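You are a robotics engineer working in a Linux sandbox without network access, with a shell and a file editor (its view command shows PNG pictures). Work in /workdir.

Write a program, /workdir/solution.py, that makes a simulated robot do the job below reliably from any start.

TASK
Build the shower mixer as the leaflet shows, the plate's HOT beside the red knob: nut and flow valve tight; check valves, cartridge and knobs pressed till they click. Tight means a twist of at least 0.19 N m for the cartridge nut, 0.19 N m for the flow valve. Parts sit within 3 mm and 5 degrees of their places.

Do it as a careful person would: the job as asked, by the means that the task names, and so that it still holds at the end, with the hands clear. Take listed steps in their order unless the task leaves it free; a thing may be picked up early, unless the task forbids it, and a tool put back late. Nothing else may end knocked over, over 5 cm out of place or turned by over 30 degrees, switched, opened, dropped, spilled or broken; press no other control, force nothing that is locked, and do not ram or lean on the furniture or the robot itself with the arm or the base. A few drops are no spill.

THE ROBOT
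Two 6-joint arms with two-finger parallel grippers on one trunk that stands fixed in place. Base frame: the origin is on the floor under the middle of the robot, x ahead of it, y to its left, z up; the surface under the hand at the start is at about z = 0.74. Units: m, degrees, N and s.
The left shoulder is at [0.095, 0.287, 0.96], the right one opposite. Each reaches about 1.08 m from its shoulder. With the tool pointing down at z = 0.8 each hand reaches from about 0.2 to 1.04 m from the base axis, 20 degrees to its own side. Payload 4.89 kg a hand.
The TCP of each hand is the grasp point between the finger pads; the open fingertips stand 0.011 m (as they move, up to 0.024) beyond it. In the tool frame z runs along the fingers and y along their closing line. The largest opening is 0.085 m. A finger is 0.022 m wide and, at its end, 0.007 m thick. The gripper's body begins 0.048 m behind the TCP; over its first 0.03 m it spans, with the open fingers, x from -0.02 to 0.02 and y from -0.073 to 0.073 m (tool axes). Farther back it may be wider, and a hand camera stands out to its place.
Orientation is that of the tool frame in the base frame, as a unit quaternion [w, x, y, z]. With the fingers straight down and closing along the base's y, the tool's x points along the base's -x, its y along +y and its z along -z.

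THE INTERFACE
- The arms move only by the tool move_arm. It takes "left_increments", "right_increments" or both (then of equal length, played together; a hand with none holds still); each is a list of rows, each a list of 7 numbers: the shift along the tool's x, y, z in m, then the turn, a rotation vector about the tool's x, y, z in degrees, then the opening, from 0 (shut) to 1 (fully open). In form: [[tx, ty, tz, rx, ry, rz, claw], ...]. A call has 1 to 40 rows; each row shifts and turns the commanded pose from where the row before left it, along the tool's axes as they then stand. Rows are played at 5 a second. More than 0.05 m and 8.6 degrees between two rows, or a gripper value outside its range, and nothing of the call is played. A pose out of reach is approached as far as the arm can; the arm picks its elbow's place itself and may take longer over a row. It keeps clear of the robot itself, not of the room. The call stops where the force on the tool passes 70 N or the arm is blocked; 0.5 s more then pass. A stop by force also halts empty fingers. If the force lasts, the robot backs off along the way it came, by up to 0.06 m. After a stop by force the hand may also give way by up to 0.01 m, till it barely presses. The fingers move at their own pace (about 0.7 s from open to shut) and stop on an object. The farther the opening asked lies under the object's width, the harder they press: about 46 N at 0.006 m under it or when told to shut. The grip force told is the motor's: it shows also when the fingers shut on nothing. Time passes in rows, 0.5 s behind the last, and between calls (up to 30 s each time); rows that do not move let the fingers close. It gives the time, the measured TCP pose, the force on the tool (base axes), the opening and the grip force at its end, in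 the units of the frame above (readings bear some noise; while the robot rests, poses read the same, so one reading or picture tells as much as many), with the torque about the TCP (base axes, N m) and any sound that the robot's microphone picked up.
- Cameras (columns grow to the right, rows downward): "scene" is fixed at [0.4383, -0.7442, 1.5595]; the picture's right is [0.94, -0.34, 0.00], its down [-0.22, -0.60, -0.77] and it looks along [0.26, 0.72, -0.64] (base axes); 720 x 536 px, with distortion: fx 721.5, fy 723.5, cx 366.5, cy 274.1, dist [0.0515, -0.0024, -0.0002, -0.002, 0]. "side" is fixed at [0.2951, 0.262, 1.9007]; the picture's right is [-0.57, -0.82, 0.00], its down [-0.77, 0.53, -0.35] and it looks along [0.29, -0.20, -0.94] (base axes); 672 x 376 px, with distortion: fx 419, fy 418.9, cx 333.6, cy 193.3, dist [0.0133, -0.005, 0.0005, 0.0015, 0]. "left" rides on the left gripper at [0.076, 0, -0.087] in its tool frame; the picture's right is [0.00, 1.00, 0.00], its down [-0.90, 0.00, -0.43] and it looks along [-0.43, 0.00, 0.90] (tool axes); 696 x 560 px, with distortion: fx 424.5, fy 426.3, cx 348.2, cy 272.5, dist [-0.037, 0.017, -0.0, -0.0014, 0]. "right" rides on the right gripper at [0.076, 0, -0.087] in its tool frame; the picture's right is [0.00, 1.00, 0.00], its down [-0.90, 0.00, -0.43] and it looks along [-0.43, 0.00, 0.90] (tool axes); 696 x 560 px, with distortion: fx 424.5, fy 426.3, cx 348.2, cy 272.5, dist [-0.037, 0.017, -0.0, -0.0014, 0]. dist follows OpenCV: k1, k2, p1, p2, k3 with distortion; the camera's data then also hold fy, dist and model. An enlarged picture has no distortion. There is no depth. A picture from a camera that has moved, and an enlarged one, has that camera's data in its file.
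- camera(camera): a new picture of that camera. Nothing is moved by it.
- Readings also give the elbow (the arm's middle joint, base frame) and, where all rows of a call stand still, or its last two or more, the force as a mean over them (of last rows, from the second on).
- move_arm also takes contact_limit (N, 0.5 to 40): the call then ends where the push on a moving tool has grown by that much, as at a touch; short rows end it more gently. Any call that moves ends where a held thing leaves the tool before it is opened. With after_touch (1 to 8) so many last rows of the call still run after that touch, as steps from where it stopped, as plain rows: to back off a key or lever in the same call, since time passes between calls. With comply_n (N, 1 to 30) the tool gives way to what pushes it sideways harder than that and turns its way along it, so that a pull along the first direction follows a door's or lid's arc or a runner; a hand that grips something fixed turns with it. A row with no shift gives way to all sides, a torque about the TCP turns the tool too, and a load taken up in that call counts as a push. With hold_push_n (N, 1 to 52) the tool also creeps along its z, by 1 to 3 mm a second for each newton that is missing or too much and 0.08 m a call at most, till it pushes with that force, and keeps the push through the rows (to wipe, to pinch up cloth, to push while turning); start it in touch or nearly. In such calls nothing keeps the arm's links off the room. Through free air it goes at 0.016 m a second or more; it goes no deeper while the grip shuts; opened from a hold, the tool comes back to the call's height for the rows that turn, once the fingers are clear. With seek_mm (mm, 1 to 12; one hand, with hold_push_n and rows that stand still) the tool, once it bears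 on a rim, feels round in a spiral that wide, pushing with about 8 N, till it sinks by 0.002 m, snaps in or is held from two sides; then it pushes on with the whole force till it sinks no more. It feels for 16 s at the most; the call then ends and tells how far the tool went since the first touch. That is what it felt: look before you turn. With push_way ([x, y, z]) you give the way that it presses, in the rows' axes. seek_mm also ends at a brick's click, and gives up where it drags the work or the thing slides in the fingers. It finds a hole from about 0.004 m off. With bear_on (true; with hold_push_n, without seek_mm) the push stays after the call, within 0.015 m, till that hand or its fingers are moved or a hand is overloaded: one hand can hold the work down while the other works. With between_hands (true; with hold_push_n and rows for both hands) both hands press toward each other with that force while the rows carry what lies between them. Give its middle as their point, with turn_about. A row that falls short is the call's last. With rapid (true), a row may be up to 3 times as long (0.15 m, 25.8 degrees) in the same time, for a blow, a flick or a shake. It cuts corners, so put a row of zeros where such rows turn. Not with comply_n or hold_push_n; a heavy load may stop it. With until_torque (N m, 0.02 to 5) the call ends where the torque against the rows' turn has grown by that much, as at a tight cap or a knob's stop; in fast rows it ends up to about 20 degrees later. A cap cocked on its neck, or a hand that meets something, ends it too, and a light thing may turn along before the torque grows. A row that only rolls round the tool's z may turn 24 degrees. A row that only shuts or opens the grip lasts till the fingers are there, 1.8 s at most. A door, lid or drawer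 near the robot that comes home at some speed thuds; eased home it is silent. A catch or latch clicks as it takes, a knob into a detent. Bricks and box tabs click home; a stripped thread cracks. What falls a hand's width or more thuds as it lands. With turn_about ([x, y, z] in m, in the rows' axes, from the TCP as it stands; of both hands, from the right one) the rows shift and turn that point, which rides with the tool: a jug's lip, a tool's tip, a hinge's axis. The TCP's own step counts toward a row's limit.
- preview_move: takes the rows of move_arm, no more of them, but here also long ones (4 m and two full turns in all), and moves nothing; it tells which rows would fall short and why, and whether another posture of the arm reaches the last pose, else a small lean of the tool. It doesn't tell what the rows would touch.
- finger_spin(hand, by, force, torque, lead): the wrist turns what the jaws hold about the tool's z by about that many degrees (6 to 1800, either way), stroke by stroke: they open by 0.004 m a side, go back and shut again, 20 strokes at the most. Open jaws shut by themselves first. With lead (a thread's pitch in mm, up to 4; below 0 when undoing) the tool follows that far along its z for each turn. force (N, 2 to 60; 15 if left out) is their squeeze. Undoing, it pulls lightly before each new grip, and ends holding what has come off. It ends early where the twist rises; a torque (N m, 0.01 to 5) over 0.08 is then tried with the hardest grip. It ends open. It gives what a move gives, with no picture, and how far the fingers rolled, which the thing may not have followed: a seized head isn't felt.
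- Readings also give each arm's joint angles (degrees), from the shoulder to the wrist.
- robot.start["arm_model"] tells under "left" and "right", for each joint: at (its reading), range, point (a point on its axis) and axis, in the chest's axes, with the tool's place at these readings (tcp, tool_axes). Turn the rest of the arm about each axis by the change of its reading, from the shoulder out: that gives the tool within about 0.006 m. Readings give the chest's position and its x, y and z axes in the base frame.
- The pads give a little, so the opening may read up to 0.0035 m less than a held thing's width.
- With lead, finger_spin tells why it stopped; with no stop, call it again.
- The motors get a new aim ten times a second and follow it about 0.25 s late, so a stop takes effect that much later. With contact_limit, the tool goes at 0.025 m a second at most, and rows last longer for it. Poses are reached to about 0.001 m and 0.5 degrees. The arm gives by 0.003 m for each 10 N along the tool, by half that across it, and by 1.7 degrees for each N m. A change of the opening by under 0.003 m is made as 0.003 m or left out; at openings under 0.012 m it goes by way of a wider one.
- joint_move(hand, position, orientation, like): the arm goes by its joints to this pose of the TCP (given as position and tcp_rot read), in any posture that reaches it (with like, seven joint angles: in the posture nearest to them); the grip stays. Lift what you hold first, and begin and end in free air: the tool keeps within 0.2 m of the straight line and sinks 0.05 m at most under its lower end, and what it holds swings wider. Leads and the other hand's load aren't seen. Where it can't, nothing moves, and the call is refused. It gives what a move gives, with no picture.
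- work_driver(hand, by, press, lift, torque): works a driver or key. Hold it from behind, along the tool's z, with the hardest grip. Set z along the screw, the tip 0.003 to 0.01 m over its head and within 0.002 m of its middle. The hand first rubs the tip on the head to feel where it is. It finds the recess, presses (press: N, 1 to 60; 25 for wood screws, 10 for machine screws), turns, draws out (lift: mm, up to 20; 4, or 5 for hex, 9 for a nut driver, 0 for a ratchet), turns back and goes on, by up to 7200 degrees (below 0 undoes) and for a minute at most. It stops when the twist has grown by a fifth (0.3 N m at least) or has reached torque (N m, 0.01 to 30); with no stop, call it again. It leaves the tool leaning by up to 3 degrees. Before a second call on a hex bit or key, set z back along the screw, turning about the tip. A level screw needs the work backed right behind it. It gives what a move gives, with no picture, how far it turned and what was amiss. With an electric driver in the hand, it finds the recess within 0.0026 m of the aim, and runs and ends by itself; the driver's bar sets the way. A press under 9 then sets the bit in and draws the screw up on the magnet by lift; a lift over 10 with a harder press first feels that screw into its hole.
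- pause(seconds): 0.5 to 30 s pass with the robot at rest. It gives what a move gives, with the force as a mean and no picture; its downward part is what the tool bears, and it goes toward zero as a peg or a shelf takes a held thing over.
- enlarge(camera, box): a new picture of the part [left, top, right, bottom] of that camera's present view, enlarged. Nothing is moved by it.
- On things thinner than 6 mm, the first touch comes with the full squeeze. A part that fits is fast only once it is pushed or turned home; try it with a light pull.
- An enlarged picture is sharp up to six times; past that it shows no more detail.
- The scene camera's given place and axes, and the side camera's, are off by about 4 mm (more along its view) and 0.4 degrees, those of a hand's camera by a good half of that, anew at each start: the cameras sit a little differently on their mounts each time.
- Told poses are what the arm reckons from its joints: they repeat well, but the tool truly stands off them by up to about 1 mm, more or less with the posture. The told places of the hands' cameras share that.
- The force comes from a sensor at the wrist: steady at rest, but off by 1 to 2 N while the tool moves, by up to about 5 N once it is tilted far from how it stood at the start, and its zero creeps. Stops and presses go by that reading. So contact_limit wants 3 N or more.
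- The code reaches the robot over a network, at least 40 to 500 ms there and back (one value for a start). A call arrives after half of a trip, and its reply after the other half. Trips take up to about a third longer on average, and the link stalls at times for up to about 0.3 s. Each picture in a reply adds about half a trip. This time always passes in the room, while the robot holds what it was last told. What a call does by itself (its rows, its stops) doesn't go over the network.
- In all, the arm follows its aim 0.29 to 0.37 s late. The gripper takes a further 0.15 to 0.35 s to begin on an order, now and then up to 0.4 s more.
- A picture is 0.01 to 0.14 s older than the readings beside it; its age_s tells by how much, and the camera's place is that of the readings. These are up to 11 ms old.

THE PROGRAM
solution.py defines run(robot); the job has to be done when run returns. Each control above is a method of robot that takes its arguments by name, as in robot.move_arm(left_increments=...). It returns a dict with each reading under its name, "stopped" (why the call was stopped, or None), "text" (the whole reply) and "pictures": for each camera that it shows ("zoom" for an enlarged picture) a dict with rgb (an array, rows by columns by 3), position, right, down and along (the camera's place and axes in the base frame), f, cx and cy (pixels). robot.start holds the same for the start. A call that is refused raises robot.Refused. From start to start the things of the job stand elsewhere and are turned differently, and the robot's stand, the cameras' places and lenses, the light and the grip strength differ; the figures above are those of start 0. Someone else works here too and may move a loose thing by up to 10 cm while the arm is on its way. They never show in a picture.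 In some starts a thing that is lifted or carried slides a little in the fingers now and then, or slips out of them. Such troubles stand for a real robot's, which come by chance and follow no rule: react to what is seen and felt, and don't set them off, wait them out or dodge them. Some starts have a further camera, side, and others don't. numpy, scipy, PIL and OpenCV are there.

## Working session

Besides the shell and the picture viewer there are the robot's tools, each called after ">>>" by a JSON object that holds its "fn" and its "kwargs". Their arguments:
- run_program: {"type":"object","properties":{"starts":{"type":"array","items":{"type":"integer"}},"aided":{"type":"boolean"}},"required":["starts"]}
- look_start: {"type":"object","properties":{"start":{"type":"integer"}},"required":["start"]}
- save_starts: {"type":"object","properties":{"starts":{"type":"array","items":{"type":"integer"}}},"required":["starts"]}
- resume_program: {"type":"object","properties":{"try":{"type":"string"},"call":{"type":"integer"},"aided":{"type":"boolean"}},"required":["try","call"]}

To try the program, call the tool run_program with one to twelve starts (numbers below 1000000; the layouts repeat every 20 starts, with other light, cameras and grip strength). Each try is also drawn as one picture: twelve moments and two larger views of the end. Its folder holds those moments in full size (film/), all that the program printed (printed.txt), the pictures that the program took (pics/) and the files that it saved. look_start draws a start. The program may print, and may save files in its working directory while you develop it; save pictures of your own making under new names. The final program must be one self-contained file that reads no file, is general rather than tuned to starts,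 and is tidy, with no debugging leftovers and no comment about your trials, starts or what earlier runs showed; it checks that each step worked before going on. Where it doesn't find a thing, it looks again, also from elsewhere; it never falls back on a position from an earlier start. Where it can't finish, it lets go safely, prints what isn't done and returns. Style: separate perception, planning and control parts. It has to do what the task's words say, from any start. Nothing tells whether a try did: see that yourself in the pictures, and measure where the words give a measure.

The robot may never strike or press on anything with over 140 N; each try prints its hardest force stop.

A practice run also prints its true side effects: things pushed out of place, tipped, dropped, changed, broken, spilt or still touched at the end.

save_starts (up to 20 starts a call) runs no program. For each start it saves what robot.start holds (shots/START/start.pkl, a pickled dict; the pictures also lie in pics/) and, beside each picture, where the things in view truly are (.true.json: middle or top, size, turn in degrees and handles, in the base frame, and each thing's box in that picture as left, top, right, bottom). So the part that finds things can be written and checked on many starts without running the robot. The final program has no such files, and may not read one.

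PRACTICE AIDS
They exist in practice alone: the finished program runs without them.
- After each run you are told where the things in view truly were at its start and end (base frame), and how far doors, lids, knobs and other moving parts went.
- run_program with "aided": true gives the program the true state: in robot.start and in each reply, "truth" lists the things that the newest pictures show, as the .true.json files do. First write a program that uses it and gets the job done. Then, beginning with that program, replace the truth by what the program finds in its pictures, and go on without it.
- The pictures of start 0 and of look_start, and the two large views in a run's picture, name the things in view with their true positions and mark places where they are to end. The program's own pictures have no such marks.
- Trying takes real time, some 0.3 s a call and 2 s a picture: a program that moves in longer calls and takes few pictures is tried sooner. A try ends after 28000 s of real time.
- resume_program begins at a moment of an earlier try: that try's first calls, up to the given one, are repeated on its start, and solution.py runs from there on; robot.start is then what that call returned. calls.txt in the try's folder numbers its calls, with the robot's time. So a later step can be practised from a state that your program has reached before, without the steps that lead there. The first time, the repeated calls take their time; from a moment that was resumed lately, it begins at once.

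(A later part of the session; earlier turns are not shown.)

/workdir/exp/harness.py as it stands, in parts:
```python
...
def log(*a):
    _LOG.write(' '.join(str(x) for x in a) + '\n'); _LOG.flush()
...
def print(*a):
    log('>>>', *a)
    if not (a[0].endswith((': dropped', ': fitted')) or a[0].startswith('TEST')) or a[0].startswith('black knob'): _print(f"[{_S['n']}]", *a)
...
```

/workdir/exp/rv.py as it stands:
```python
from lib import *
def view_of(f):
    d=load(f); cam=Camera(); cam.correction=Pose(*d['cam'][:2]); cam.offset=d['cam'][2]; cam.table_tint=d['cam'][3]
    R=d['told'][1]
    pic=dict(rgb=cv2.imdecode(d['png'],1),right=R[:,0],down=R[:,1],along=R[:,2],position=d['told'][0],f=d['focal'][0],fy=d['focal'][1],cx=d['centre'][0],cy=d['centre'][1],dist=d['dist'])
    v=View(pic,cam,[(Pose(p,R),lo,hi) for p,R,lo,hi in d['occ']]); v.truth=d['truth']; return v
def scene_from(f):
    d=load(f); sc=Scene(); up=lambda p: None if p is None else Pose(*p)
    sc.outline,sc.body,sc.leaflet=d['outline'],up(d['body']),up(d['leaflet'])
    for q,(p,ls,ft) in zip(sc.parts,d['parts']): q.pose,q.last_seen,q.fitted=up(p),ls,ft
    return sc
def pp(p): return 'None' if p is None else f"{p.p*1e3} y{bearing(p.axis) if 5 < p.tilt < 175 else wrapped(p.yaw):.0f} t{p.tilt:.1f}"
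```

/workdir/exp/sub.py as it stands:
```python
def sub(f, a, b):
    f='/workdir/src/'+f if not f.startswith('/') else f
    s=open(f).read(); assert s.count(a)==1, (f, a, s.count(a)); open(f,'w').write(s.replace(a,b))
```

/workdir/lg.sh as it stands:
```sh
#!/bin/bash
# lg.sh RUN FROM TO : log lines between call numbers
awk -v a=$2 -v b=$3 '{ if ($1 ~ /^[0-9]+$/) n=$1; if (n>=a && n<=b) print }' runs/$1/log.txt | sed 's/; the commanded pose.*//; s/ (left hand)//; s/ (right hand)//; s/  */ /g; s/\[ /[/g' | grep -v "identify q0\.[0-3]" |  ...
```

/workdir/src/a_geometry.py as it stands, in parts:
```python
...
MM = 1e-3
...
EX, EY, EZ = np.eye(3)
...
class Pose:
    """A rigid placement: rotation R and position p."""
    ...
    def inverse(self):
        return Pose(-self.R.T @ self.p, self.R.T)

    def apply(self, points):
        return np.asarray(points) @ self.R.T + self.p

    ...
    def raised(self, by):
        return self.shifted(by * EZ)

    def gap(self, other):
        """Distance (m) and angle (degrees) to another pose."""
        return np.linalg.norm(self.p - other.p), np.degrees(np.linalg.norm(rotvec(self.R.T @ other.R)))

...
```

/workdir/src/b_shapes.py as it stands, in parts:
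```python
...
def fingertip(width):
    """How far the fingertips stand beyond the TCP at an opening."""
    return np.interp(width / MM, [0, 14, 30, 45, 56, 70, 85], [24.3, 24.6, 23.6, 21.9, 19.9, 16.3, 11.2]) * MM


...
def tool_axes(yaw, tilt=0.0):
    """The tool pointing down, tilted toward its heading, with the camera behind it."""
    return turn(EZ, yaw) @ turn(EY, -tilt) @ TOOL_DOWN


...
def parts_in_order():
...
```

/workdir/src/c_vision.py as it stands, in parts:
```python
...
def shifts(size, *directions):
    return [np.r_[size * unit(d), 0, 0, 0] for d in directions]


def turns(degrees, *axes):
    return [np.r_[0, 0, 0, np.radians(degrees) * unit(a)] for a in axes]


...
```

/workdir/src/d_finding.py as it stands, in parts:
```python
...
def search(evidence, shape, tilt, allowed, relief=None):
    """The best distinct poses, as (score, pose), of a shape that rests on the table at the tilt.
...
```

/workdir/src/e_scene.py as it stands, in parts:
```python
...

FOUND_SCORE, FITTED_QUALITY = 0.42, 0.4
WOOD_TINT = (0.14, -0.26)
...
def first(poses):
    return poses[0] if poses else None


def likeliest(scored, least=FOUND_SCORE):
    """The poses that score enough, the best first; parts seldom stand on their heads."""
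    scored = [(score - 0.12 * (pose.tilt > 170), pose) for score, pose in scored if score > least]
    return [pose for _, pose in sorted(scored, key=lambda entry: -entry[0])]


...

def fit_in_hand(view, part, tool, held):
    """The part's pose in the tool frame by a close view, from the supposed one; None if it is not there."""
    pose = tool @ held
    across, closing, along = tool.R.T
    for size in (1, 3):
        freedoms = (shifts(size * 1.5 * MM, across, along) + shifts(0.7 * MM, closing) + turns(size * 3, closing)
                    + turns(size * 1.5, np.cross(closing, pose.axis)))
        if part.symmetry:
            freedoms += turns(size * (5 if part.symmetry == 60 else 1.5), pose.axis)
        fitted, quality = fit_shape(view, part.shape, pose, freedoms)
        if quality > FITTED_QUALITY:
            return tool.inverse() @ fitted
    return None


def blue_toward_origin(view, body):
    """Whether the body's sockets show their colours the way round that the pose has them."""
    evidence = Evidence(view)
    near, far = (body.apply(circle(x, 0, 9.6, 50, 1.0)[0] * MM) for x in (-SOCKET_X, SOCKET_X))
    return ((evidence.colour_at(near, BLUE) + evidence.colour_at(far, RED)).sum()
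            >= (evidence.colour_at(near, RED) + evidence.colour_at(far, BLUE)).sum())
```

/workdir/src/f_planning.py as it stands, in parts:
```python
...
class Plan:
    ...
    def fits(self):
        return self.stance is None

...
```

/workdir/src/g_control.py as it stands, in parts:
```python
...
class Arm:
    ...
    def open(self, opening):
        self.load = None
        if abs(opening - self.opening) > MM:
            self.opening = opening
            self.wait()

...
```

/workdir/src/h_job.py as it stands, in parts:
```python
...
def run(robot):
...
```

>>> {"fn": "run_program", "kwargs": {"starts": [60,61,62,63,64,65,66,67,68,69]}}

```text
start 60: the program ran to its end; ended at 1207 s after 375 calls; force stops 0; side effects: none; picture: runs/033_start60/film.png
truly, at the start (base frame, m): trim sleeve middle [0.782, 0.252, 0.769], turned -114.0 degrees; trim sleeve middle [0.657, 0.442, 0.769], turned -180.0 degrees; cover plate middle [0.829, -0.212, 0.747], turned -132.0 degrees; red check valve middle [0.591, 0.142, 0.747], turned -107.0 degrees; blue check valve middle [0.651, -0.146, 0.747], turned -56.0 degrees; thermostat cartridge middle [0.496, 0.061, 0.753], turned 178.0 degrees; cartridge nut middle [0.408, 0.338, 0.751], turned 2.0 degrees; flow valve middle [0.642, -0.044, 0.759], turned -140.0 degrees; temperature knob middle [0.762, 0.339, 0.757], turned 78.0 degrees; flow knob middle [0.767, -0.024, 0.757], turned 172.0 degrees
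truly, at the end (base frame, m): trim sleeve middle [0.689, 0.171, 0.809], turned -92.0 degrees; trim sleeve middle [0.702, 0.075, 0.809], turned 142.0 degrees; cover plate middle [0.695, 0.123, 0.821], turned -82.0 degrees; red check valve middle [0.712, 0.125, 0.792], turned -147.0 degrees; thermostat cartridge middle [0.689, 0.17, 0.816], turned 38.0 degrees; cartridge nut middle [0.689, 0.17, 0.807], turned -50.0 degrees; flow valve middle [0.702, 0.075, 0.819], turned -81.0 degrees; temperature knob middle [0.689, 0.17, 0.853], turned 101.0 degrees; flow knob middle [0.702, 0.075, 0.853], turned 161.0 degrees
[47] blue check valve: the fingers closed to 0 mm instead of 13 mm
[372] black knob: fitted

start 61: the program ran to its end; ended at 1197 s after 404 calls; force stops 0; side effects: none; picture: runs/033_start61/film.png
truly, at the start (base frame, m): trim sleeve middle [0.69, -0.075, 0.769], turned -68.0 degrees; trim sleeve middle [0.548, -0.004, 0.769], turned 117.0 degrees; cover plate middle [0.961, -0.541, 0.747], turned 7.0 degrees; red check valve middle [0.796, 0.094, 0.747], turned 108.0 degrees; blue check valve middle [0.655, -0.219, 0.747], turned 120.0 degrees; thermostat cartridge middle [0.924, -0.244, 0.753], turned -72.0 degrees; cartridge nut middle [0.733, 0.096, 0.751], turned -135.0 degrees; flow valve middle [0.824, -0.366, 0.759], turned 97.0 degrees; temperature knob middle [0.903, -0.026, 0.757], turned 139.0 degrees; flow knob middle [0.622, -0.305, 0.757], turned -118.0 degrees
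truly, at the end (base frame, m): trim sleeve middle [0.817, -0.111, 0.809], turned -62.0 degrees; trim sleeve middle [0.802, -0.206, 0.809], turned 90.0 degrees; cover plate middle [0.81, -0.159, 0.821], turned -99.0 degrees; red check valve middle [0.826, -0.162, 0.792], turned 156.0 degrees; blue check valve middle [0.793, -0.157, 0.792], turned 141.0 degrees; thermostat cartridge middle [0.817, -0.112, 0.816], turned 156.0 degrees; cartridge nut middle [0.817, -0.112, 0.807], turned -65.0 degrees; flow valve middle [0.802, -0.207, 0.819], turned 148.0 degrees; temperature knob middle [0.817, -0.112, 0.853], turned 154.0 degrees; flow knob middle [0.802, -0.207, 0.853], turned -108.0 degrees
[401] black knob: fitted

start 62: the program ran to its end; ended at 1130 s after 377 calls; force stops 0; side effects: none; picture: runs/033_start62/film.png
truly, at the start (base frame, m): trim sleeve middle [0.568, 0.17, 0.769], turned 94.0 degrees; trim sleeve middle [0.574, 0.325, 0.769], turned 153.0 degrees; cover plate middle [0.951, -0.243, 0.747], turned 23.0 degrees; red check valve middle [0.642, 0.062, 0.747], turned 127.0 degrees; blue check valve middle [0.72, -0.231, 0.747], turned -37.0 degrees; thermostat cartridge middle [0.868, -0.034, 0.753], turned -105.0 degrees; cartridge nut middle [0.651, 0.256, 0.751], turned -90.0 degrees; flow valve middle [0.783, -0.101, 0.758], turned 58.0 degrees; temperature knob middle [0.779, 0.261, 0.757], turned 153.0 degrees; flow knob middle [0.644, -0.061, 0.757], turned -62.0 degrees; leaflet middle [1.005, 0.167, 0.873], turned -87.0 degrees
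truly, at the end (base frame, m): trim sleeve middle [0.753, 0.079, 0.809], turned 73.0 degrees; trim sleeve middle [0.769, -0.016, 0.809], turned 129.0 degrees; cover plate middle [0.761, 0.032, 0.821], turned -81.0 degrees; red check valve middle [0.777, 0.034, 0.792], turned 116.0 degrees; blue check valve middle [0.744, 0.029, 0.792], turned 23.0 degrees; thermostat cartridge middle [0.753, 0.079, 0.816], turned -52.0 degrees; cartridge nut middle [0.753, 0.079, 0.807], turned -121.0 degrees; flow valve middle [0.769, -0.016, 0.819], turned 102.0 degrees; temperature knob middle [0.753, 0.079, 0.853], turned 134.0 degrees; flow knob middle [0.769, -0.016, 0.853], turned -72.0 degrees
[374] black knob: fitted

start 63: the program ran to its end; ended at 1044 s after 359 calls; force stops 0; side effects: none; picture: runs/033_start63/film.png
truly, at the start (base frame, m): trim sleeve middle [0.554, 0.167, 0.769], turned 95.0 degrees; trim sleeve middle [0.751, 0.246, 0.769], turned -142.0 degrees; cover plate middle [0.802, -0.368, 0.747], turned 59.0 degrees; red check valve middle [0.486, 0.042, 0.747], turned -134.0 degrees; blue check valve middle [0.5, -0.117, 0.747], turned -74.0 degrees; thermostat cartridge middle [0.776, 0.006, 0.753], turned 98.0 degrees; cartridge nut middle [0.539, 0.245, 0.751], turned 174.0 degrees; flow valve middle [0.717, -0.149, 0.759], turned -13.0 degrees; temperature knob middle [0.637, 0.225, 0.757], turned -3.0 degrees; flow knob middle [0.646, -0.26, 0.757], turned 121.0 degrees
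truly, at the end (base frame, m): trim sleeve middle [0.648, -0.077, 0.809], turned 84.0 degrees; trim sleeve middle [0.645, 0.019, 0.809], turned 179.0 degrees; cover plate middle [0.647, -0.029, 0.821], turned -88.0 degrees; red check valve middle [0.663, -0.028, 0.792], turned -167.0 degrees; blue check valve middle [0.629, -0.029, 0.792], turned 72.0 degrees; thermostat cartridge middle [0.645, 0.019, 0.816], turned 50.0 degrees; cartridge nut middle [0.644, 0.019, 0.807], turned 173.0 degrees; flow valve middle [0.647, -0.077, 0.819], turned -25.0 degrees; temperature knob middle [0.645, 0.019, 0.853], turned -18.0 degrees; flow knob middle [0.647, -0.077, 0.853], turned 123.0 degrees
[356] black knob: fitted

start 64: the program ran to its end; ended at 1205 s after 398 calls; force stops 0; side effects: none; picture: runs/033_start64/film.png
truly, at the start (base frame, m): trim sleeve middle [0.956, 0.345, 0.769], turned 150.0 degrees; trim sleeve middle [0.649, 0.213, 0.769], turned 178.0 degrees; cover plate middle [0.897, -0.375, 0.747], turned -160.0 degrees; red check valve middle [0.631, 0.059, 0.747], turned 53.0 degrees; blue check valve middle [0.574, -0.149, 0.747], turned 16.0 degrees; thermostat cartridge middle [0.628, -0.081, 0.753], turned 109.0 degrees; cartridge nut middle [0.643, 0.312, 0.751], turned -43.0 degrees; flow valve middle [0.839, -0.177, 0.773], turned -94.0 degrees; temperature knob middle [0.923, 0.258, 0.757], turned 2.0 degrees; flow knob middle [0.718, -0.246, 0.757], turned -147.0 degrees
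truly, at the end (base frame, m): trim sleeve middle [0.777, -0.05, 0.809], turned 124.0 degrees; trim sleeve middle [0.779, 0.046, 0.809], turned -163.0 degrees; cover plate middle [0.778, -0.002, 0.821], turned -91.0 degrees; red check valve middle [0.795, -0.003, 0.792], turned -45.0 degrees; blue check valve middle [0.761, -0.002, 0.792], turned 45.0 degrees; thermostat cartridge middle [0.779, 0.046, 0.816], turned 73.0 degrees; cartridge nut middle [0.779, 0.046, 0.807], turned -134.0 degrees; flow valve middle [0.777, -0.05, 0.819], turned -89.0 degrees; temperature knob middle [0.779, 0.046, 0.853], turned 22.0 degrees; flow knob middle [0.777, -0.05, 0.853], turned -159.0 degrees
[127] cartridge: it slipped out of the fingers
[180] cartridge: it will not go in as it is held
[395] black knob: fitted

start 65: the program ran to its end; ended at 1241 s after 409 calls; force stops 0; side effects: none; picture: runs/033_start65/film.png
truly, at the start (base frame, m): trim sleeve middle [0.648, 0.47, 0.769], turned -112.0 degrees; trim sleeve middle [0.434, 0.163, 0.769], turned 67.0 degrees; cover plate middle [0.771, -0.292, 0.747], turned 106.0 degrees; red check valve middle [0.532, 0.182, 0.747], turned -57.0 degrees; blue check valve middle [0.573, -0.164, 0.747], turned 166.0 degrees; thermostat cartridge middle [0.744, 0.034, 0.753], turned 81.0 degrees; cartridge nut middle [0.536, 0.309, 0.751], turned -178.0 degrees; flow valve middle [0.716, -0.137, 0.759], turned -173.0 degrees; temperature knob middle [0.656, 0.253, 0.757], turned -180.0 degrees; flow knob middle [0.548, -0.252, 0.757], turned -98.0 degrees; leaflet middle [0.89, 0.065, 0.873], turned -86.0 degrees
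truly, at the end (base frame, m): trim sleeve middle [0.632, -0.038, 0.809], turned -172.0 degrees; trim sleeve middle [0.631, 0.058, 0.809], turned 71.0 degrees; cover plate middle [0.631, 0.01, 0.821], turned -90.0 degrees; red check valve middle [0.648, 0.01, 0.792], turned -112.0 degrees; blue check valve middle [0.614, 0.01, 0.792], turned -153.0 degrees; thermostat cartridge middle [0.631, 0.058, 0.816], turned -107.0 degrees; cartridge nut middle [0.63, 0.058, 0.807], turned 95.0 degrees; flow valve middle [0.632, -0.038, 0.819], turned 93.0 degrees; temperature knob middle [0.631, 0.058, 0.853], turned 157.0 degrees; flow knob middle [0.632, -0.038, 0.853], turned -88.0 degrees
[50] blue check valve: the fingers closed to 0 mm instead of 13 mm
[406] black knob: fitted

start 66: the program ran to its end; ended at 1295 s after 412 calls; force stops 0; side effects: none; picture: runs/033_start66/film.png
truly, at the start (base frame, m): trim sleeve middle [0.621, 0.431, 0.769], turned 10.0 degrees; trim sleeve middle [0.49, 0.598, 0.769], turned -108.0 degrees; cover plate middle [0.897, -0.095, 0.747], turned -109.0 degrees; red check valve middle [0.61, 0.283, 0.747], turned -91.0 degrees; blue check valve middle [0.667, 0.01, 0.747], turned -109.0 degrees; thermostat cartridge middle [0.574, 0.065, 0.753], turned -21.0 degrees; cartridge nut middle [0.51, 0.428, 0.751], turned -57.0 degrees; flow valve middle [0.736, 0.065, 0.759], turned 86.0 degrees; temperature knob middle [0.705, 0.401, 0.757], turned 53.0 degrees; flow knob middle [0.716, -0.104, 0.757], turned -102.0 degrees
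truly, at the end (base frame, m): trim sleeve middle [0.758, 0.149, 0.809], turned -20.0 degrees; trim sleeve middle [0.741, 0.244, 0.809], turned -118.0 degrees; cover plate middle [0.75, 0.197, 0.821], turned -80.0 degrees; red check valve middle [0.766, 0.2, 0.792], turned -111.0 degrees; thermostat cartridge middle [0.741, 0.244, 0.816], turned -170.0 degrees; cartridge nut middle [0.741, 0.244, 0.807], turned -98.0 degrees; flow valve middle [0.758, 0.15, 0.819], turned 102.0 degrees; temperature knob middle [0.741, 0.244, 0.853], turned 70.0 degrees; flow knob middle [0.758, 0.15, 0.853], turned -82.0 degrees
[409] black knob: fitted

start 67: the program ran to its end; ended at 1503 s after 484 calls; force stops 0; side effects: sm flow knob on the floor; picture: runs/033_start67/film.png
truly, at the start (base frame, m): trim sleeve middle [0.909, 0.189, 0.769], turned 162.0 degrees; trim sleeve middle [0.655, 0.432, 0.769], turned -28.0 degrees; cover plate middle [0.975, -0.229, 0.747], turned 97.0 degrees; red check valve middle [0.663, 0.216, 0.747], turned 48.0 degrees; blue check valve middle [0.637, 0.07, 0.747], turned -33.0 degrees; thermostat cartridge middle [0.89, 0.039, 0.753], turned -125.0 degrees; cartridge nut middle [0.543, 0.19, 0.751], turned 135.0 degrees; flow valve middle [0.839, -0.077, 0.759], turned -121.0 degrees; temperature knob middle [0.825, 0.365, 0.757], turned 152.0 degrees; flow knob middle [0.827, -0.22, 0.757], turned -79.0 degrees
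truly, at the end (base frame, m): trim sleeve middle [0.796, 0.137, 0.809], turned -176.0 degrees; trim sleeve middle [0.799, 0.041, 0.809], turned -27.0 degrees; cover plate middle [0.797, 0.089, 0.821], turned -88.0 degrees; red check valve middle [0.814, 0.09, 0.792], turned 61.0 degrees; blue check valve middle [0.78, 0.089, 0.792], turned -85.0 degrees; thermostat cartridge middle [0.796, 0.137, 0.816], turned 59.0 degrees; cartridge nut middle [0.795, 0.137, 0.807], turned 6.0 degrees; flow valve middle [0.799, 0.041, 0.819], turned -85.0 degrees; temperature knob middle [0.796, 0.137, 0.853], turned 165.0 degrees; flow knob middle [0.281, -0.277, 0.022], turned -122.0 degrees
[140] cartridge: it slipped out of the fingers
[205] cartridge nut: it will not go in as it is held
[405] black knob: the hand met something
[482] giving up, since the black knob is nowhere in sight; not fitted: black knob

start 68: the program ran to its end; ended at 1217 s after 400 calls; force stops 0; side effects: none; picture: runs/033_start68/film.png
truly, at the start (base frame, m): trim sleeve middle [0.843, 0.308, 0.769], turned 32.0 degrees; trim sleeve middle [0.525, 0.254, 0.769], turned -167.0 degrees; cover plate middle [0.63, -0.451, 0.747], turned -82.0 degrees; red check valve middle [0.59, -0.049, 0.747], turned -112.0 degrees; blue check valve middle [0.54, -0.027, 0.747], turned 178.0 degrees; thermostat cartridge middle [0.483, 0.171, 0.753], turned -23.0 degrees; cartridge nut middle [0.575, 0.111, 0.751], turned 122.0 degrees; flow valve middle [0.674, -0.158, 0.759], turned 52.0 degrees; temperature knob middle [0.834, 0.151, 0.757], turned -39.0 degrees; flow knob middle [0.537, -0.17, 0.757], turned -129.0 degrees
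truly, at the end (base frame, m): trim sleeve middle [0.697, 0.022, 0.809], turned 10.0 degrees; trim sleeve middle [0.691, -0.074, 0.809], turned 164.0 degrees; cover plate middle [0.694, -0.025, 0.821], turned -94.0 degrees; red check valve middle [0.71, -0.027, 0.792], turned 44.0 degrees; blue check valve middle [0.676, -0.025, 0.792], turned -155.0 degrees; thermostat cartridge middle [0.696, 0.022, 0.816], turned 170.0 degrees; cartridge nut middle [0.696, 0.022, 0.807], turned 72.0 degrees; flow valve middle [0.69, -0.074, 0.819], turned 89.0 degrees; temperature knob middle [0.697, 0.022, 0.853], turned -22.0 degrees; flow knob middle [0.69, -0.074, 0.853], turned -114.0 degrees
[320] cover plate: the fingers closed to 0 mm instead of 59 mm
[397] black knob: fitted

start 69: the program ran to its end; ended at 1314 s after 413 calls; force stops 0; side effects: none; picture: runs/033_start69/film.png
truly, at the start (base frame, m): trim sleeve middle [0.535, 0.332, 0.769], turned -66.0 degrees; trim sleeve middle [0.531, 0.145, 0.769], turned -86.0 degrees; cover plate middle [0.767, -0.344, 0.747], turned -173.0 degrees; red check valve middle [0.619, 0.033, 0.747], turned -115.0 degrees; blue check valve middle [0.633, -0.04, 0.747], turned 163.0 degrees; thermostat cartridge middle [0.74, 0.19, 0.753], turned -102.0 degrees; cartridge nut middle [0.594, 0.252, 0.751], turned -30.0 degrees; flow valve middle [0.804, -0.104, 0.759], turned -104.0 degrees; temperature knob middle [0.81, 0.261, 0.757], turned -176.0 degrees; flow knob middle [0.814, -0.213, 0.757], turned -84.0 degrees
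truly, at the end (base frame, m): trim sleeve middle [0.71, 0.093, 0.809], turned -98.0 degrees; trim sleeve middle [0.723, -0.002, 0.809], turned -100.0 degrees; cover plate middle [0.717, 0.045, 0.821], turned -82.0 degrees; red check valve middle [0.733, 0.047, 0.792], turned -118.0 degrees; blue check valve middle [0.699, 0.042, 0.792], turned 33.0 degrees; thermostat cartridge middle [0.709, 0.092, 0.816], turned 79.0 degrees; cartridge nut middle [0.709, 0.092, 0.807], turned -105.0 degrees; flow valve middle [0.723, -0.003, 0.819], turned -80.0 degrees; temperature knob middle [0.71, 0.093, 0.853], turned 177.0 degrees; flow knob middle [0.723, -0.003, 0.853], turned -61.0 degrees
[48] blue check valve: the fingers closed to 0 mm instead of 13 mm
[410] black knob: fitted
```

```bash
cd /workdir && ./lg.sh 033_start67 394 425 220 | cut -c1-240; ls runs/033_start67/ | grep -E "^f0(39|4[0-2])"; ls runs/033_start67/film
```

```text
394 1202s l travel<park<use incr=40 p[437.6 575.3 1086.5] y-0 t0 F[-0.9 1.6 -0.6] w85.3 
395 1204s l travel<park<use incr=5 p[400. 620.3 1101. ] y0 t0 F[0. 1.3 -0.5] w85.3 
396 1212s r travel<approach<handle incr=40 p[816.4 -231.6 859.5] y-2 t0 F[-0.1 -0.6 0.2] w85.3 
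397 1213s r travel<approach<handle incr=2 p[827.5 -220.8 852.3] y-3 t0 F[0.5 -0.1 0.3] w85.3 
 fit f0399_063_identify q0.80 [825.6 -220.3 740. ] y-137 t0.0 moved[-1.4 0.9 0. ] 0.0deg 80 33 80 32 32 80 18 17 17 16
 plan black knob at [825.6 -220.3 740. ] y-137 t0.0: right cost0.6 fits=True grip44 grasp [825.6 -220.3 772. ] y-2 t0 goal [799.3 41.1 836. ] y-118 t0.0 cpu1.1
400 1220s r wait<open<take incr=1 p[827.5 -220.8 852.3] y-3 t0 F[0.3 -0.2 0.5] w58.0 
401 1221s r take<handle<fit incr=2 p[826. -220.4 852.3] y-3 t0 F[0.4 -0.1 0.8] w58.0 
402 1226s r feel<take<handle incr=22 limi=4.0 p[826.2 -220.2 770.6] y-2 t0 F[0.5 -0.7 0.9] w58.0 
403 1228s r wait<open<grasp incr=1 p[826.3 -220.1 770.9] y-2 t0 F[0.6 -0.4 0.7] w43.1 
404 1230s r wait<grasp<take incr=2 p[826.3 -220.1 770.9] y-2 t0 F[0.4 -0.4 1. ] w43.1 
405 1235s r travel<insert<handle incr=24 p[805.1 23.9 899.5] y17 t4 F[8.1 -39.8 14.1] w45.0 
>>> black knob: the hand met something
406 1237s r wait<back_off<fit incr=4 p[805.6 24.5 899.9] y17 t4 F[8. -38.8 14.5] w45.3 
407 1239s r travel<set_aside<back_off incr=33 p[784.7 1.7 913.9] y17 t0 F[0. -0.1 0.5] w0.0 @ 6: the held thing left the tool
408 1240s r rise<back_off<fit incr=5 p[785. 1.6 974. ] y17 t0 F[-0.1 -0.2 0.3] w0.0 ['heard: thud, thud']
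409 1242s r travel<tour<examine incr=2 p[784.9 1.6 973.9] y17 t0 F[-0.3 -0.5 0.4] w0.0 
410 1245s r travel<tour<examine incr=9 p[700.6 -47.6 930.7] y30 t15 F[0.6 -0.1 0.7] w85.3 
412 1250s r travel<tour<examine incr=16 p[773.8 31. 946.9] y110 t25 F[2.2 0.3 0.6] w85.3 
414 1257s r travel<tour<examine incr=29 p[761.6 29.4 946.7] y-50 t5 F[-0.1 -0.3 0.6] w85.3 
416 1267s r travel<tour<visit incr=16 p[756.1 12.7 943.7] y32 t15 F[0.7 -0.3 0.2] w85.3 
 fit f0417_064_identify q0.40 [792.1 36.7 846.5] y-22 t178.6 moved[-6.2 -3. -5.7] 10.5deg 40 23 22 19 NONE
418 1273s r travel<tour<visit incr=16 p[747.9 97.1 926.7] y-48 t30 F[2.7 0.1 1.1] w85.3 
 EXAMINE 408 black knob near [783.8 2.1 915.4] -> None table=False cpu10
420 1283s r travel<park<use incr=40 p[504.7 -407.3 1050.1] y-14 t8 F[1.2 0.1 0.5] w85.3 
421 1287s r travel<park<use incr=17 p[401. -620.8 1098. ] y-0 t0 F[0.2 -0.1 0.4] w85.3 
422 1290s l travel<survey<hunt incr=12 p[443.1 480.4 1084.8] y0 t8 F[0. 1.8 -0.4] w85.3 
424 1295s l travel<survey<hunt incr=21 p[716.4 480.3 1103.8] y0 t7 F[0. 2.1 0.4] w85.3 
f0399_063_identify.jpg
f0417_064_identify.jpg
f0419_065_identify.jpg
00_0s.png
01_72s.png
02_102s.png
03_187s.png
04_244s.png
05_338s.png
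06_434s.png
07_603s.png
08_782s.png
09_1151s.png
10_1351s.png
11_1503s.png
```

```bash
cd /workdir && ./lg.sh 033_start67 196 225 200 | cut -c1-200; echo; ./lg.sh 033_start64 172 190 200 | cut -c1-200
```

```text
198 545s l wait<open<take incr=1 p[543.4 189.4 845.6] y-16 t0 F[-0.2 0.9 0.5] w59.2 
199 546s l take<handle<fit incr=2 p[544.4 189.7 845.7] y-22 t0 F[-0.3 0.9 -0.2] w59.2 
200 551s l feel<take<handle incr=21 limi=4.0 p[543.5 189.8 767.8] y-22 t0 F[-0.2 0.8 0. ] w59.2 
201 553s l wait<open<grasp incr=1 p[543.5 189.8 767.9] y-22 t0 F[-0.1 0.9 0.1] w45.0 
202 554s l wait<grasp<take incr=2 p[543.5 189.8 767.9] y-22 t0 F[-0.6 1.2 0.1] w45.0 
203 561s l travel<insert<handle incr=26 p[795.9 139. 890.7] y-88 t0 F[-0.8 3.6 1.3] w42.8 
204 562s l feel<insert<handle incr=2 limi=4.0 p[795.6 138.8 889.9] y-88 t0 F[-0.8 0.7 -0.4] w42.8 @ 2: touch
 fit f0205_028_fit_in_hand q0.19 [795.6 141.1 861.7] y167 t0.8 moved[0.1 2.7 -0.4] 0.9deg 
 fit f0205_029_fit_in_hand q0.19 [796.3 136.3 853. ] y75 t11.1 moved[1.2 0. -9.3] 10.8deg 
>>> cartridge nut: it will not go in as it is held
206 564s l wait<back_off<fit incr=4 p[795.7 139. 890.2] y-88 t0 F[-0.8 1. -0.4] w42.8 
207 571s l travel<set_aside<back_off incr=29 p[590. 139.3 820.7] y-88 t0 F[0.1 1.3 -1.4] w42.8 
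208 574s l feel<set_aside<back_off incr=21 limi=4.0 p[590.5 138.9 786.5] y-88 t0 F[0.1 1. 0. ] w42.8 @ 11: touch
209 575s l feel<set_aside<back_off incr=13 limi=4.0 p[590.3 138.8 786.5] y-88 t0 F[-0.1 1.2 0.4] w42.8 @ 2: touch
210 576s l wait<open<back_off incr=1 p[590.3 138.8 786.5] y-88 t0 F[-0.2 1.4 0.6] w52.4 
211 578s l rise<back_off<fit incr=5 p[589.7 139.1 846.6] y-88 t0 F[0.3 1. -0.3] w52.4 
212 579s l travel<tour<examine incr=2 p[589.4 140. 856.7] y-88 t0 F[0.1 1. -0.2] w52.4 
213 582s l travel<tour<examine incr=12 p[558.8 155.1 949.4] y-28 t5 F[0.2 0.9 -0.7] w85.3 
215 587s l travel<tour<examine incr=16 p[506.3 31.4 898.5] y52 t30 F[0.2 2. 0.7] w85.3 
217 594s l travel<tour<examine incr=29 p[632.4 268.5 894.5] y-108 t30 F[0. 1.2 -0.6] w85.3 
219 603s l travel<tour<visit incr=16 p[574.5 173.7 869.7] y-26 t5 F[0.2 1.6 0.1] w85.3 
 fit f0220_030_identify q0.70 [582.8 169.7 740. ] y1 t0.0 moved[0.3 -0.3 0. ] 0.0deg 70 18 15 70 9 9
 EXAMINE 211 cartridge nut near [590.3 138.8 785.6] -> [582.8 169.7 740. ] y1 t0.0 table=True cpu8
 plan cartridge nut at [582.8 169.7 740. ] y1 t0.0: left cost0.3 fits=True grip45 grasp [582.8 169.7 765.9] y1 t0 goal [795.9 137.1 796. ] y-88 t0.0 cpu1.2
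221 608s l travel<approach<handle incr=7 p[582.6 169.4 846.5] y1 t0 F[0. 1.4 -0.1] w85.3 
 fit f0223_031_identify q0.65 [582.8 169.7 740. ] y1 t0.0 moved[0. -0. 0.] 0.0deg 65 16 65 21 15 12 12 15 16 65
 plan cartridge nut at [582.8 169.7 740. ] y1 t0.0: left cost0.3 fits=True grip45 grasp [582.8 169.7 765.9] y1 t0 goal [795.9 137.1 796. ] y-88 t0.0 cpu1.3
224 615s l wait<open<take incr=1 p[582.7 169.4 846.6] y1 t0 F[-0.2 1.8 -0.1] w59.2 
225 616s l take<handle<fit incr=2 p[582.7 169.4 846.6] y1 t0 F[-0.1 1.6 0. ] w59.2 

172 448s l feel<insert<handle incr=4 limi=4.0 p[778.7 45.6 878.7] y-1 t3 F[-0.1 0.3 1.8] w18.0 @ 3: touch
173 449s l feel<engage<insert incr=23 limi=4.0 p[778.8 45.6 878.7] y-1 t3 F[0.2 0.3 0.9] w18.0 @ 3: touch
174 450s l feel<engage<insert incr=23 limi=4.0 p[778.8 45.5 878.7] y-1 t4 F[0.2 0.4 0.2] w18.0 @ 3: touch
175 452s l wait<engage<insert incr=6 n=7 p[779. 45.3 878.6] y-1 t4 F[-0.5 0.4 5.8] w18.0 
176 469s l wait<engage<insert incr=5 n=10 mm=3 p[781.1 46.6 878.3] y-1 t4 F[-1.4 0.3 7.2] w17.6 
177 471s l wait<engage<insert incr=8 n=7 p[781.2 46.4 878.2] y-1 t4 F[-1.1 0.5 7.6] w17.6 
178 472s l insert<handle<fit incr=3 p[782.3 46.3 877.6] y-0 t4 F[1.1 -1.1 13.6] w17.6 
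179 474s l feel<insert<handle incr=3 limi=4.0 p[779.9 43.9 877.2] y-1 t9 F[0.5 -2.8 11.3] w17.6 
 fit f0180_026_fit_in_hand q0.38 [778.4 46. 819.6] y164 t1.3 moved[0.2 1.1 1. ] 1.4deg 
 fit f0180_027_fit_in_hand q0.45 [795.6 44.3 818. ] y176 t33.9 moved[-3.4 1. -6.6] 34.0deg 
>>> cartridge: it will not go in as it is held
181 476s l wait<back_off<fit incr=4 p[779.9 43.8 877.2] y-1 t9 F[1.2 -2.7 11.2] w17.6 
182 482s l travel<set_aside<back_off incr=26 p[563.3 48.9 850.8] y-1 t9 F[-0.1 0.5 -0.4] w17.6 
183 483s l travel<set_aside<back_off incr=2 p[564. 48.5 857.7] y-1 t9 F[0.5 0.6 -0.6] w17.6 
184 487s l feel<set_aside<back_off incr=31 limi=4.0 p[565.2 48.1 810.4] y-1 t9 F[-0.3 0. 1.2] w17.6 @ 14: touch
185 488s l feel<set_aside<back_off incr=19 limi=4.0 p[565.2 48.1 810.4] y-1 t9 F[-0.2 0.1 1.3] w17.6 @ 2: touch
186 489s l wait<open<back_off incr=1 p[565.1 48.1 810.4] y-1 t9 F[-0.6 0.2 0.7] w27.6 
187 491s l rise<back_off<fit incr=5 p[564.6 48.6 870.7] y-1 t9 F[0.1 0.4 -0.2] w27.6 
188 492s l travel<tour<examine incr=2 p[564.5 48.8 883.5] y-1 t9 F[-0.4 0.7 -0.1] w27.6 
189 495s l travel<tour<examine incr=8 p[537.1 68.8 948.2] y-36 t5 F[-0.3 0. -0.3] w84.8 
```

```bash
cd /workdir && ./lg.sh 033_start64 165 172 200 | cut -c1-200; echo; python3 - <<'E'
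import re,glob,numpy as np
for f in sorted(glob.glob('runs/02[45]_*/log.txt')+glob.glob('runs/03*/log.txt')):
    for l in open(f):
        m=re.search(r'^\d+ \d+s . (travel|rise|insert|take)\S* .* F\[([^\]]*)\]',l)
        if m and np.linalg.norm([float(x) for x in m.group(2).split()])>6.5: print(f[5:17],' '.join(l.split())[:150])
        m=re.search(r'fit_in_hand q(\S+) .* moved\[([^\]]*)\] (\S+)deg',l)
        if m and float(m.group(1))>.4 and (np.linalg.norm([float(x) for x in m.group(2).split()])>5): print('   ',f[5:17],' '.join(l.split())[:150])
E
```

```text
165 437s l wait<open<grasp incr=1 p[562.3 -67.4 799.7] y-58 t0 F[-0.2 0.1 0.1] w17.6 
166 438s l wait<grasp<take incr=2 p[562.3 -67.4 799.7] y-58 t0 F[-0.1 0.1 0.3] w17.6 
167 444s l travel<insert<handle incr=24 p[778.5 46.4 879.4] y-1 t0 F[0. 0.3 -0.5] w18.0 
168 445s l feel<insert<handle incr=2 limi=4.0 p[778.7 46.4 879.3] y-1 t0 F[-0.1 -0.1 2.6] w18.0 
 fit f0169_024_fit_in_hand q0.41 [769.9 42.6 821.4] y30 t9.0 moved[-3.9 -0.6 1.3] 9.0deg 
 fit f0170_025_body_shift q0.82 [778.1 -2.8 740.1] y-1 t0.0 moved[-0.1 -0.2 0.1] 0.0deg 
171 447s l feel<insert<handle incr=5 limi=4.0 p[778.7 44.9 879.1] y-1 t2 F[-0.4 0.7 3.2] w18.0 @ 3: touch
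172 448s l feel<insert<handle incr=4 limi=4.0 p[778.7 45.6 878.7] y-1 t3 F[-0.1 0.3 1.8] w18.0 @ 3: touch

025_start58/ 248 678s r travel<insert<handle incr=29 p[648. 5.5 894.6] y88 t1 F[-12.9 5.7 15. ] w44.3
031_start127 218 612s l travel<put_down<handle incr=21 p[545.9 20. 791.9] y0 t50 F[ 0.1 -1.5 15.3] w25.2
033_start64/ 178 472s l insert<handle<fit incr=3 p[782.3 46.3 877.6] y-0 t4 F[ 1.1 -1.1 13.6] w17.6
    033_start64/ fit f0180_027_fit_in_hand q0.45 [795.6 44.3 818. ] y176 t33.9 moved[-3.4 1. -6.6] 34.0deg
033_start67/ 140 408s r travel<put_down<handle incr=31 p[597.4 31.2 789.8] y60 t20 F[ 0.7 -1.4 15.3] w0.0
033_start67/ 405 1235s r travel<insert<handle incr=24 p[805.1 23.9 899.5] y17 t4 F[ 8.1 -39.8 14.1] w45.0
```

```bash
cd /workdir && python3 - <<'E'
import re,glob,numpy as np,collections
Q=collections.defaultdict(list)
for f in sorted(glob.glob('runs/02[45]_*/log.txt')+glob.glob('runs/03*/log.txt')):
    for l in open(f):
        if l.startswith('==='): part=l[4:].split(' call')[0]
        m=re.search(r'^\d+ \d+s . \S*(insert|put_down)',l)
        if m: ph=m.group(1)
        m=re.search(r'fit_in_hand q(\S+) ',l)
        if m: Q[part,ph].append((float(m.group(1)),f[14:17].strip('/')))
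for k,v in Q.items(): print(k,len(v),'median',np.median([a for a,_ in v]),sorted(v)[:6])
E
```

```text
('blue check valve', 'put_down') 64 median 0.65 [(0.45, '67'), (0.54, '59'), (0.55, '45'), (0.55, '49'), (0.55, '61'), (0.56, '53')]
('blue check valve', 'insert') 33 median 0.7 [(0.64, '42'), (0.65, '57'), (0.65, '59'), (0.67, '127'), (0.67, '63'), (0.68, '51')]
('red check valve', 'put_down') 52 median 0.625 [(0.5, '49'), (0.51, '56'), (0.53, '69'), (0.54, '66'), (0.55, '42'), (0.55, '42')]
('red check valve', 'insert') 33 median 0.68 [(0.63, '57'), (0.64, '127'), (0.64, '42'), (0.64, '52'), (0.65, '51'), (0.65, '55')]
('cartridge', 'put_down') 46 median 0.595 [(0.18, '127'), (0.22, '127'), (0.45, '52'), (0.46, '51'), (0.48, '49'), (0.49, '50')]
('cartridge', 'insert') 40 median 0.79 [(0.21, '58'), (0.38, '127'), (0.38, '127'), (0.38, '64'), (0.39, '58'), (0.41, '64')]
('cartridge nut', 'insert') 35 median 0.69 [(0.19, '67'), (0.19, '67'), (0.64, '51'), (0.66, '42'), (0.66, '56'), (0.66, '59')]
('flow valve', 'put_down') 34 median 0.71 [(0.55, '41'), (0.55, '66'), (0.56, '42'), (0.56, '61'), (0.57, '46'), (0.58, '62')]
('flow valve', 'insert') 33 median 0.7 [(0.63, '55'), (0.64, '59'), (0.65, '45'), (0.65, '57'), (0.66, '67'), (0.66, '68')]
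("cartridge's sleeve", 'insert') 34 median 0.725 [(0.67, '49'), (0.68, '50'), (0.68, '57'), (0.69, '51'), (0.69, '52'), (0.69, '59')]
("flow valve's sleeve", 'insert') 33 median 0.73 [(0.65, '49'), (0.65, '55'), (0.67, '42'), (0.67, '51'), (0.68, '59'), (0.68, '63')]
('cover plate', 'insert') 34 median 0.83 [(0.71, '36'), (0.71, '57'), (0.71, '65'), (0.76, '51'), (0.78, '67'), (0.79, '50')]
('red knob', 'insert') 33 median 0.81 [(0.73, '55'), (0.75, '59'), (0.76, '49'), (0.78, '42'), (0.78, '50'), (0.78, '67')]
('black knob', 'insert') 32 median 0.77 [(0.69, '52'), (0.7, '42'), (0.72, '45'), (0.73, '41'), (0.73, '59'), (0.74, '57')]
('red knob', 'put_down') 3 median 0.7 [(0.7, '57'), (0.7, '61'), (0.73, '41')]
('cover plate', 'put_down') 7 median 0.82 [(0.77, '36'), (0.77, '56'), (0.78, '127'), (0.82, '46'), (0.82, '47'), (0.83, '67')]
("cartridge's sleeve", 'put_down') 1 median 0.73 [(0.73, '57')]
('cartridge nut', 'put_down') 2 median 0.645 [(0.6, '58'), (0.69, '58')]
```

```bash
cd /workdir && python3 - <<'E'
import glob,cv2,numpy as np
fs=['runs/031_start127/f0173_025*','runs/031_start127/f0220_030*','runs/033_start64/f0169*','runs/033_start64/f0180_027*','runs/033_start67/f0205_028*']
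import subprocess
l=subprocess.run("grep -E 'fit_in_hand q0.(21|39)' runs/025_start58/log.txt | head -1",shell=True,capture_output=True,text=True).stdout.split()[1]
fs.append('runs/025_start58/'+l+'*')
ims=[cv2.resize(cv2.imread(glob.glob(f)[0]),(464,373)) for f in fs]
cv2.imwrite('tmp/slid.png',np.vstack([np.hstack(ims[:3]),np.hstack(ims[3:])]))
E
```

```text
(no output)
```

View /workdir/tmp/slid.png

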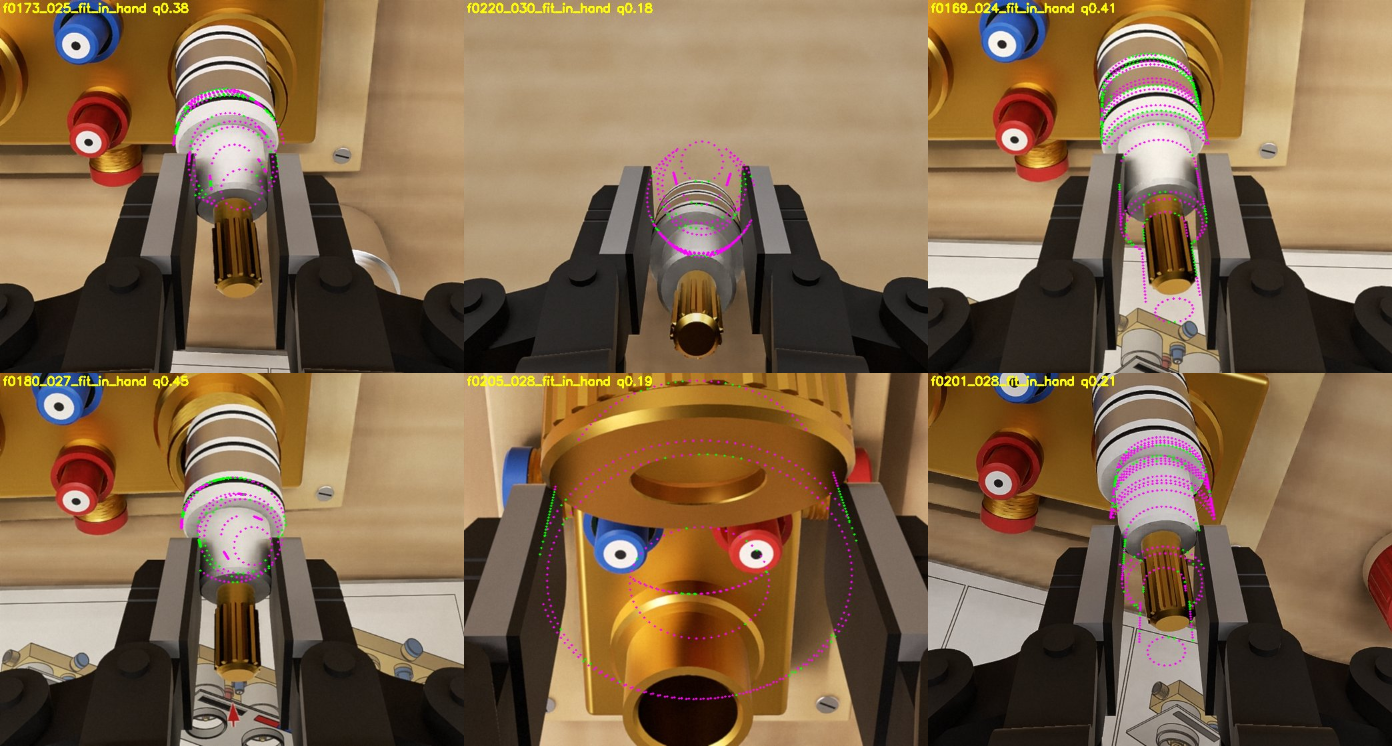

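```bash
cd /workdir/exp && python3 - <<'E'
from sub import sub
s=open('/workdir/src/e_scene.py').read()
a=s.index('def fit_in_hand'); b=s.index('def blue_toward_origin')
s=s[:a]+'''def fit_in_hand(view, part, tool, held):
    """The part's pose in the tool frame by a close view, as supposed or slid down from there; None if not seen."""
    (across, closing, along), fits = tool.R.T, []
    for size, slid in ((1, 0), (3, 0), (2, 5), (2, 9), (2, 13), (2, 17)):
        pose = (tool @ held).raised(-slid * MM)
        freedoms = (shifts(size * 1.5 * MM, across, along) + shifts(0.7 * MM, closing) + turns(size * 3, closing)
                    + turns(size * 1.5, np.cross(closing, pose.axis)))
        if part.symmetry:
            freedoms += turns(size * (5 if part.symmetry == 60 else 1.5), pose.axis)
        pose, quality = fit_shape(view, part.shape, pose, freedoms)
        fits.append((quality, pose))
        if quality > SURE_QUALITY:
            break
    pose = first(likeliest(fits, FITTED_QUALITY))
    return pose and tool.inverse() @ pose


'''+s[b:]
s=s.replace('FOUND_SCORE, FITTED_QUALITY = 0.42, 0.4','FOUND_SCORE, FITTED_QUALITY, SURE_QUALITY = 0.42, 0.4, 0.55')
open('/workdir/src/e_scene.py','w').write(s)
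E
cat > p17.py <<'E'
from rv import *
P=parts_in_order(); _f=fit_shape
def fit_shape(*a,**k):
    r=_f(*a,**k); print('%.2f'%r[1],end=' '); return r
ims=[]
for r,n,k in (('031_start127',173,2),('033_start64',169,2),('033_start64',180,2),('033_start67',205,3),('025_start58',201,2)):
    v=view_of(f'/workdir/runs/{r}/v{n:04d}.pkl'); tool=v.occluders[0][0]; q=P[k]; g=q.grips[0]
    held=Pose(np.array([0,0,g.tips])*MM+fingertip(g.width*MM)*EZ,tool_axes(0)).inverse()
    t=time.time(); s=fit_in_hand(v,q,tool,held); print(r,n,s and ((s.apply(q.shape.middle)-held.apply(q.shape.middle))*1e3,s.gap(held)[1]),time.time()-t)
E
python3 p17.py
```

```text
031_start127 173 (array([ 3.05, -1.03, 10.4 ]), np.float64(22.28556855063305)) 0.6150202751159668
033_start64 169 (array([ 4.11, -1.58,  8.33]), np.float64(20.55642718755924)) 0.5913105010986328
033_start64 180 (array([ 4.86, -0.42,  7.29]), np.float64(23.95094882123389)) 0.5800356864929199
033_start67 205 None 1.148698091506958
025_start58 201 (array([11.79, -0.44, 22.97]), np.float64(20.71080211958681)) 0.8103880882263184
```

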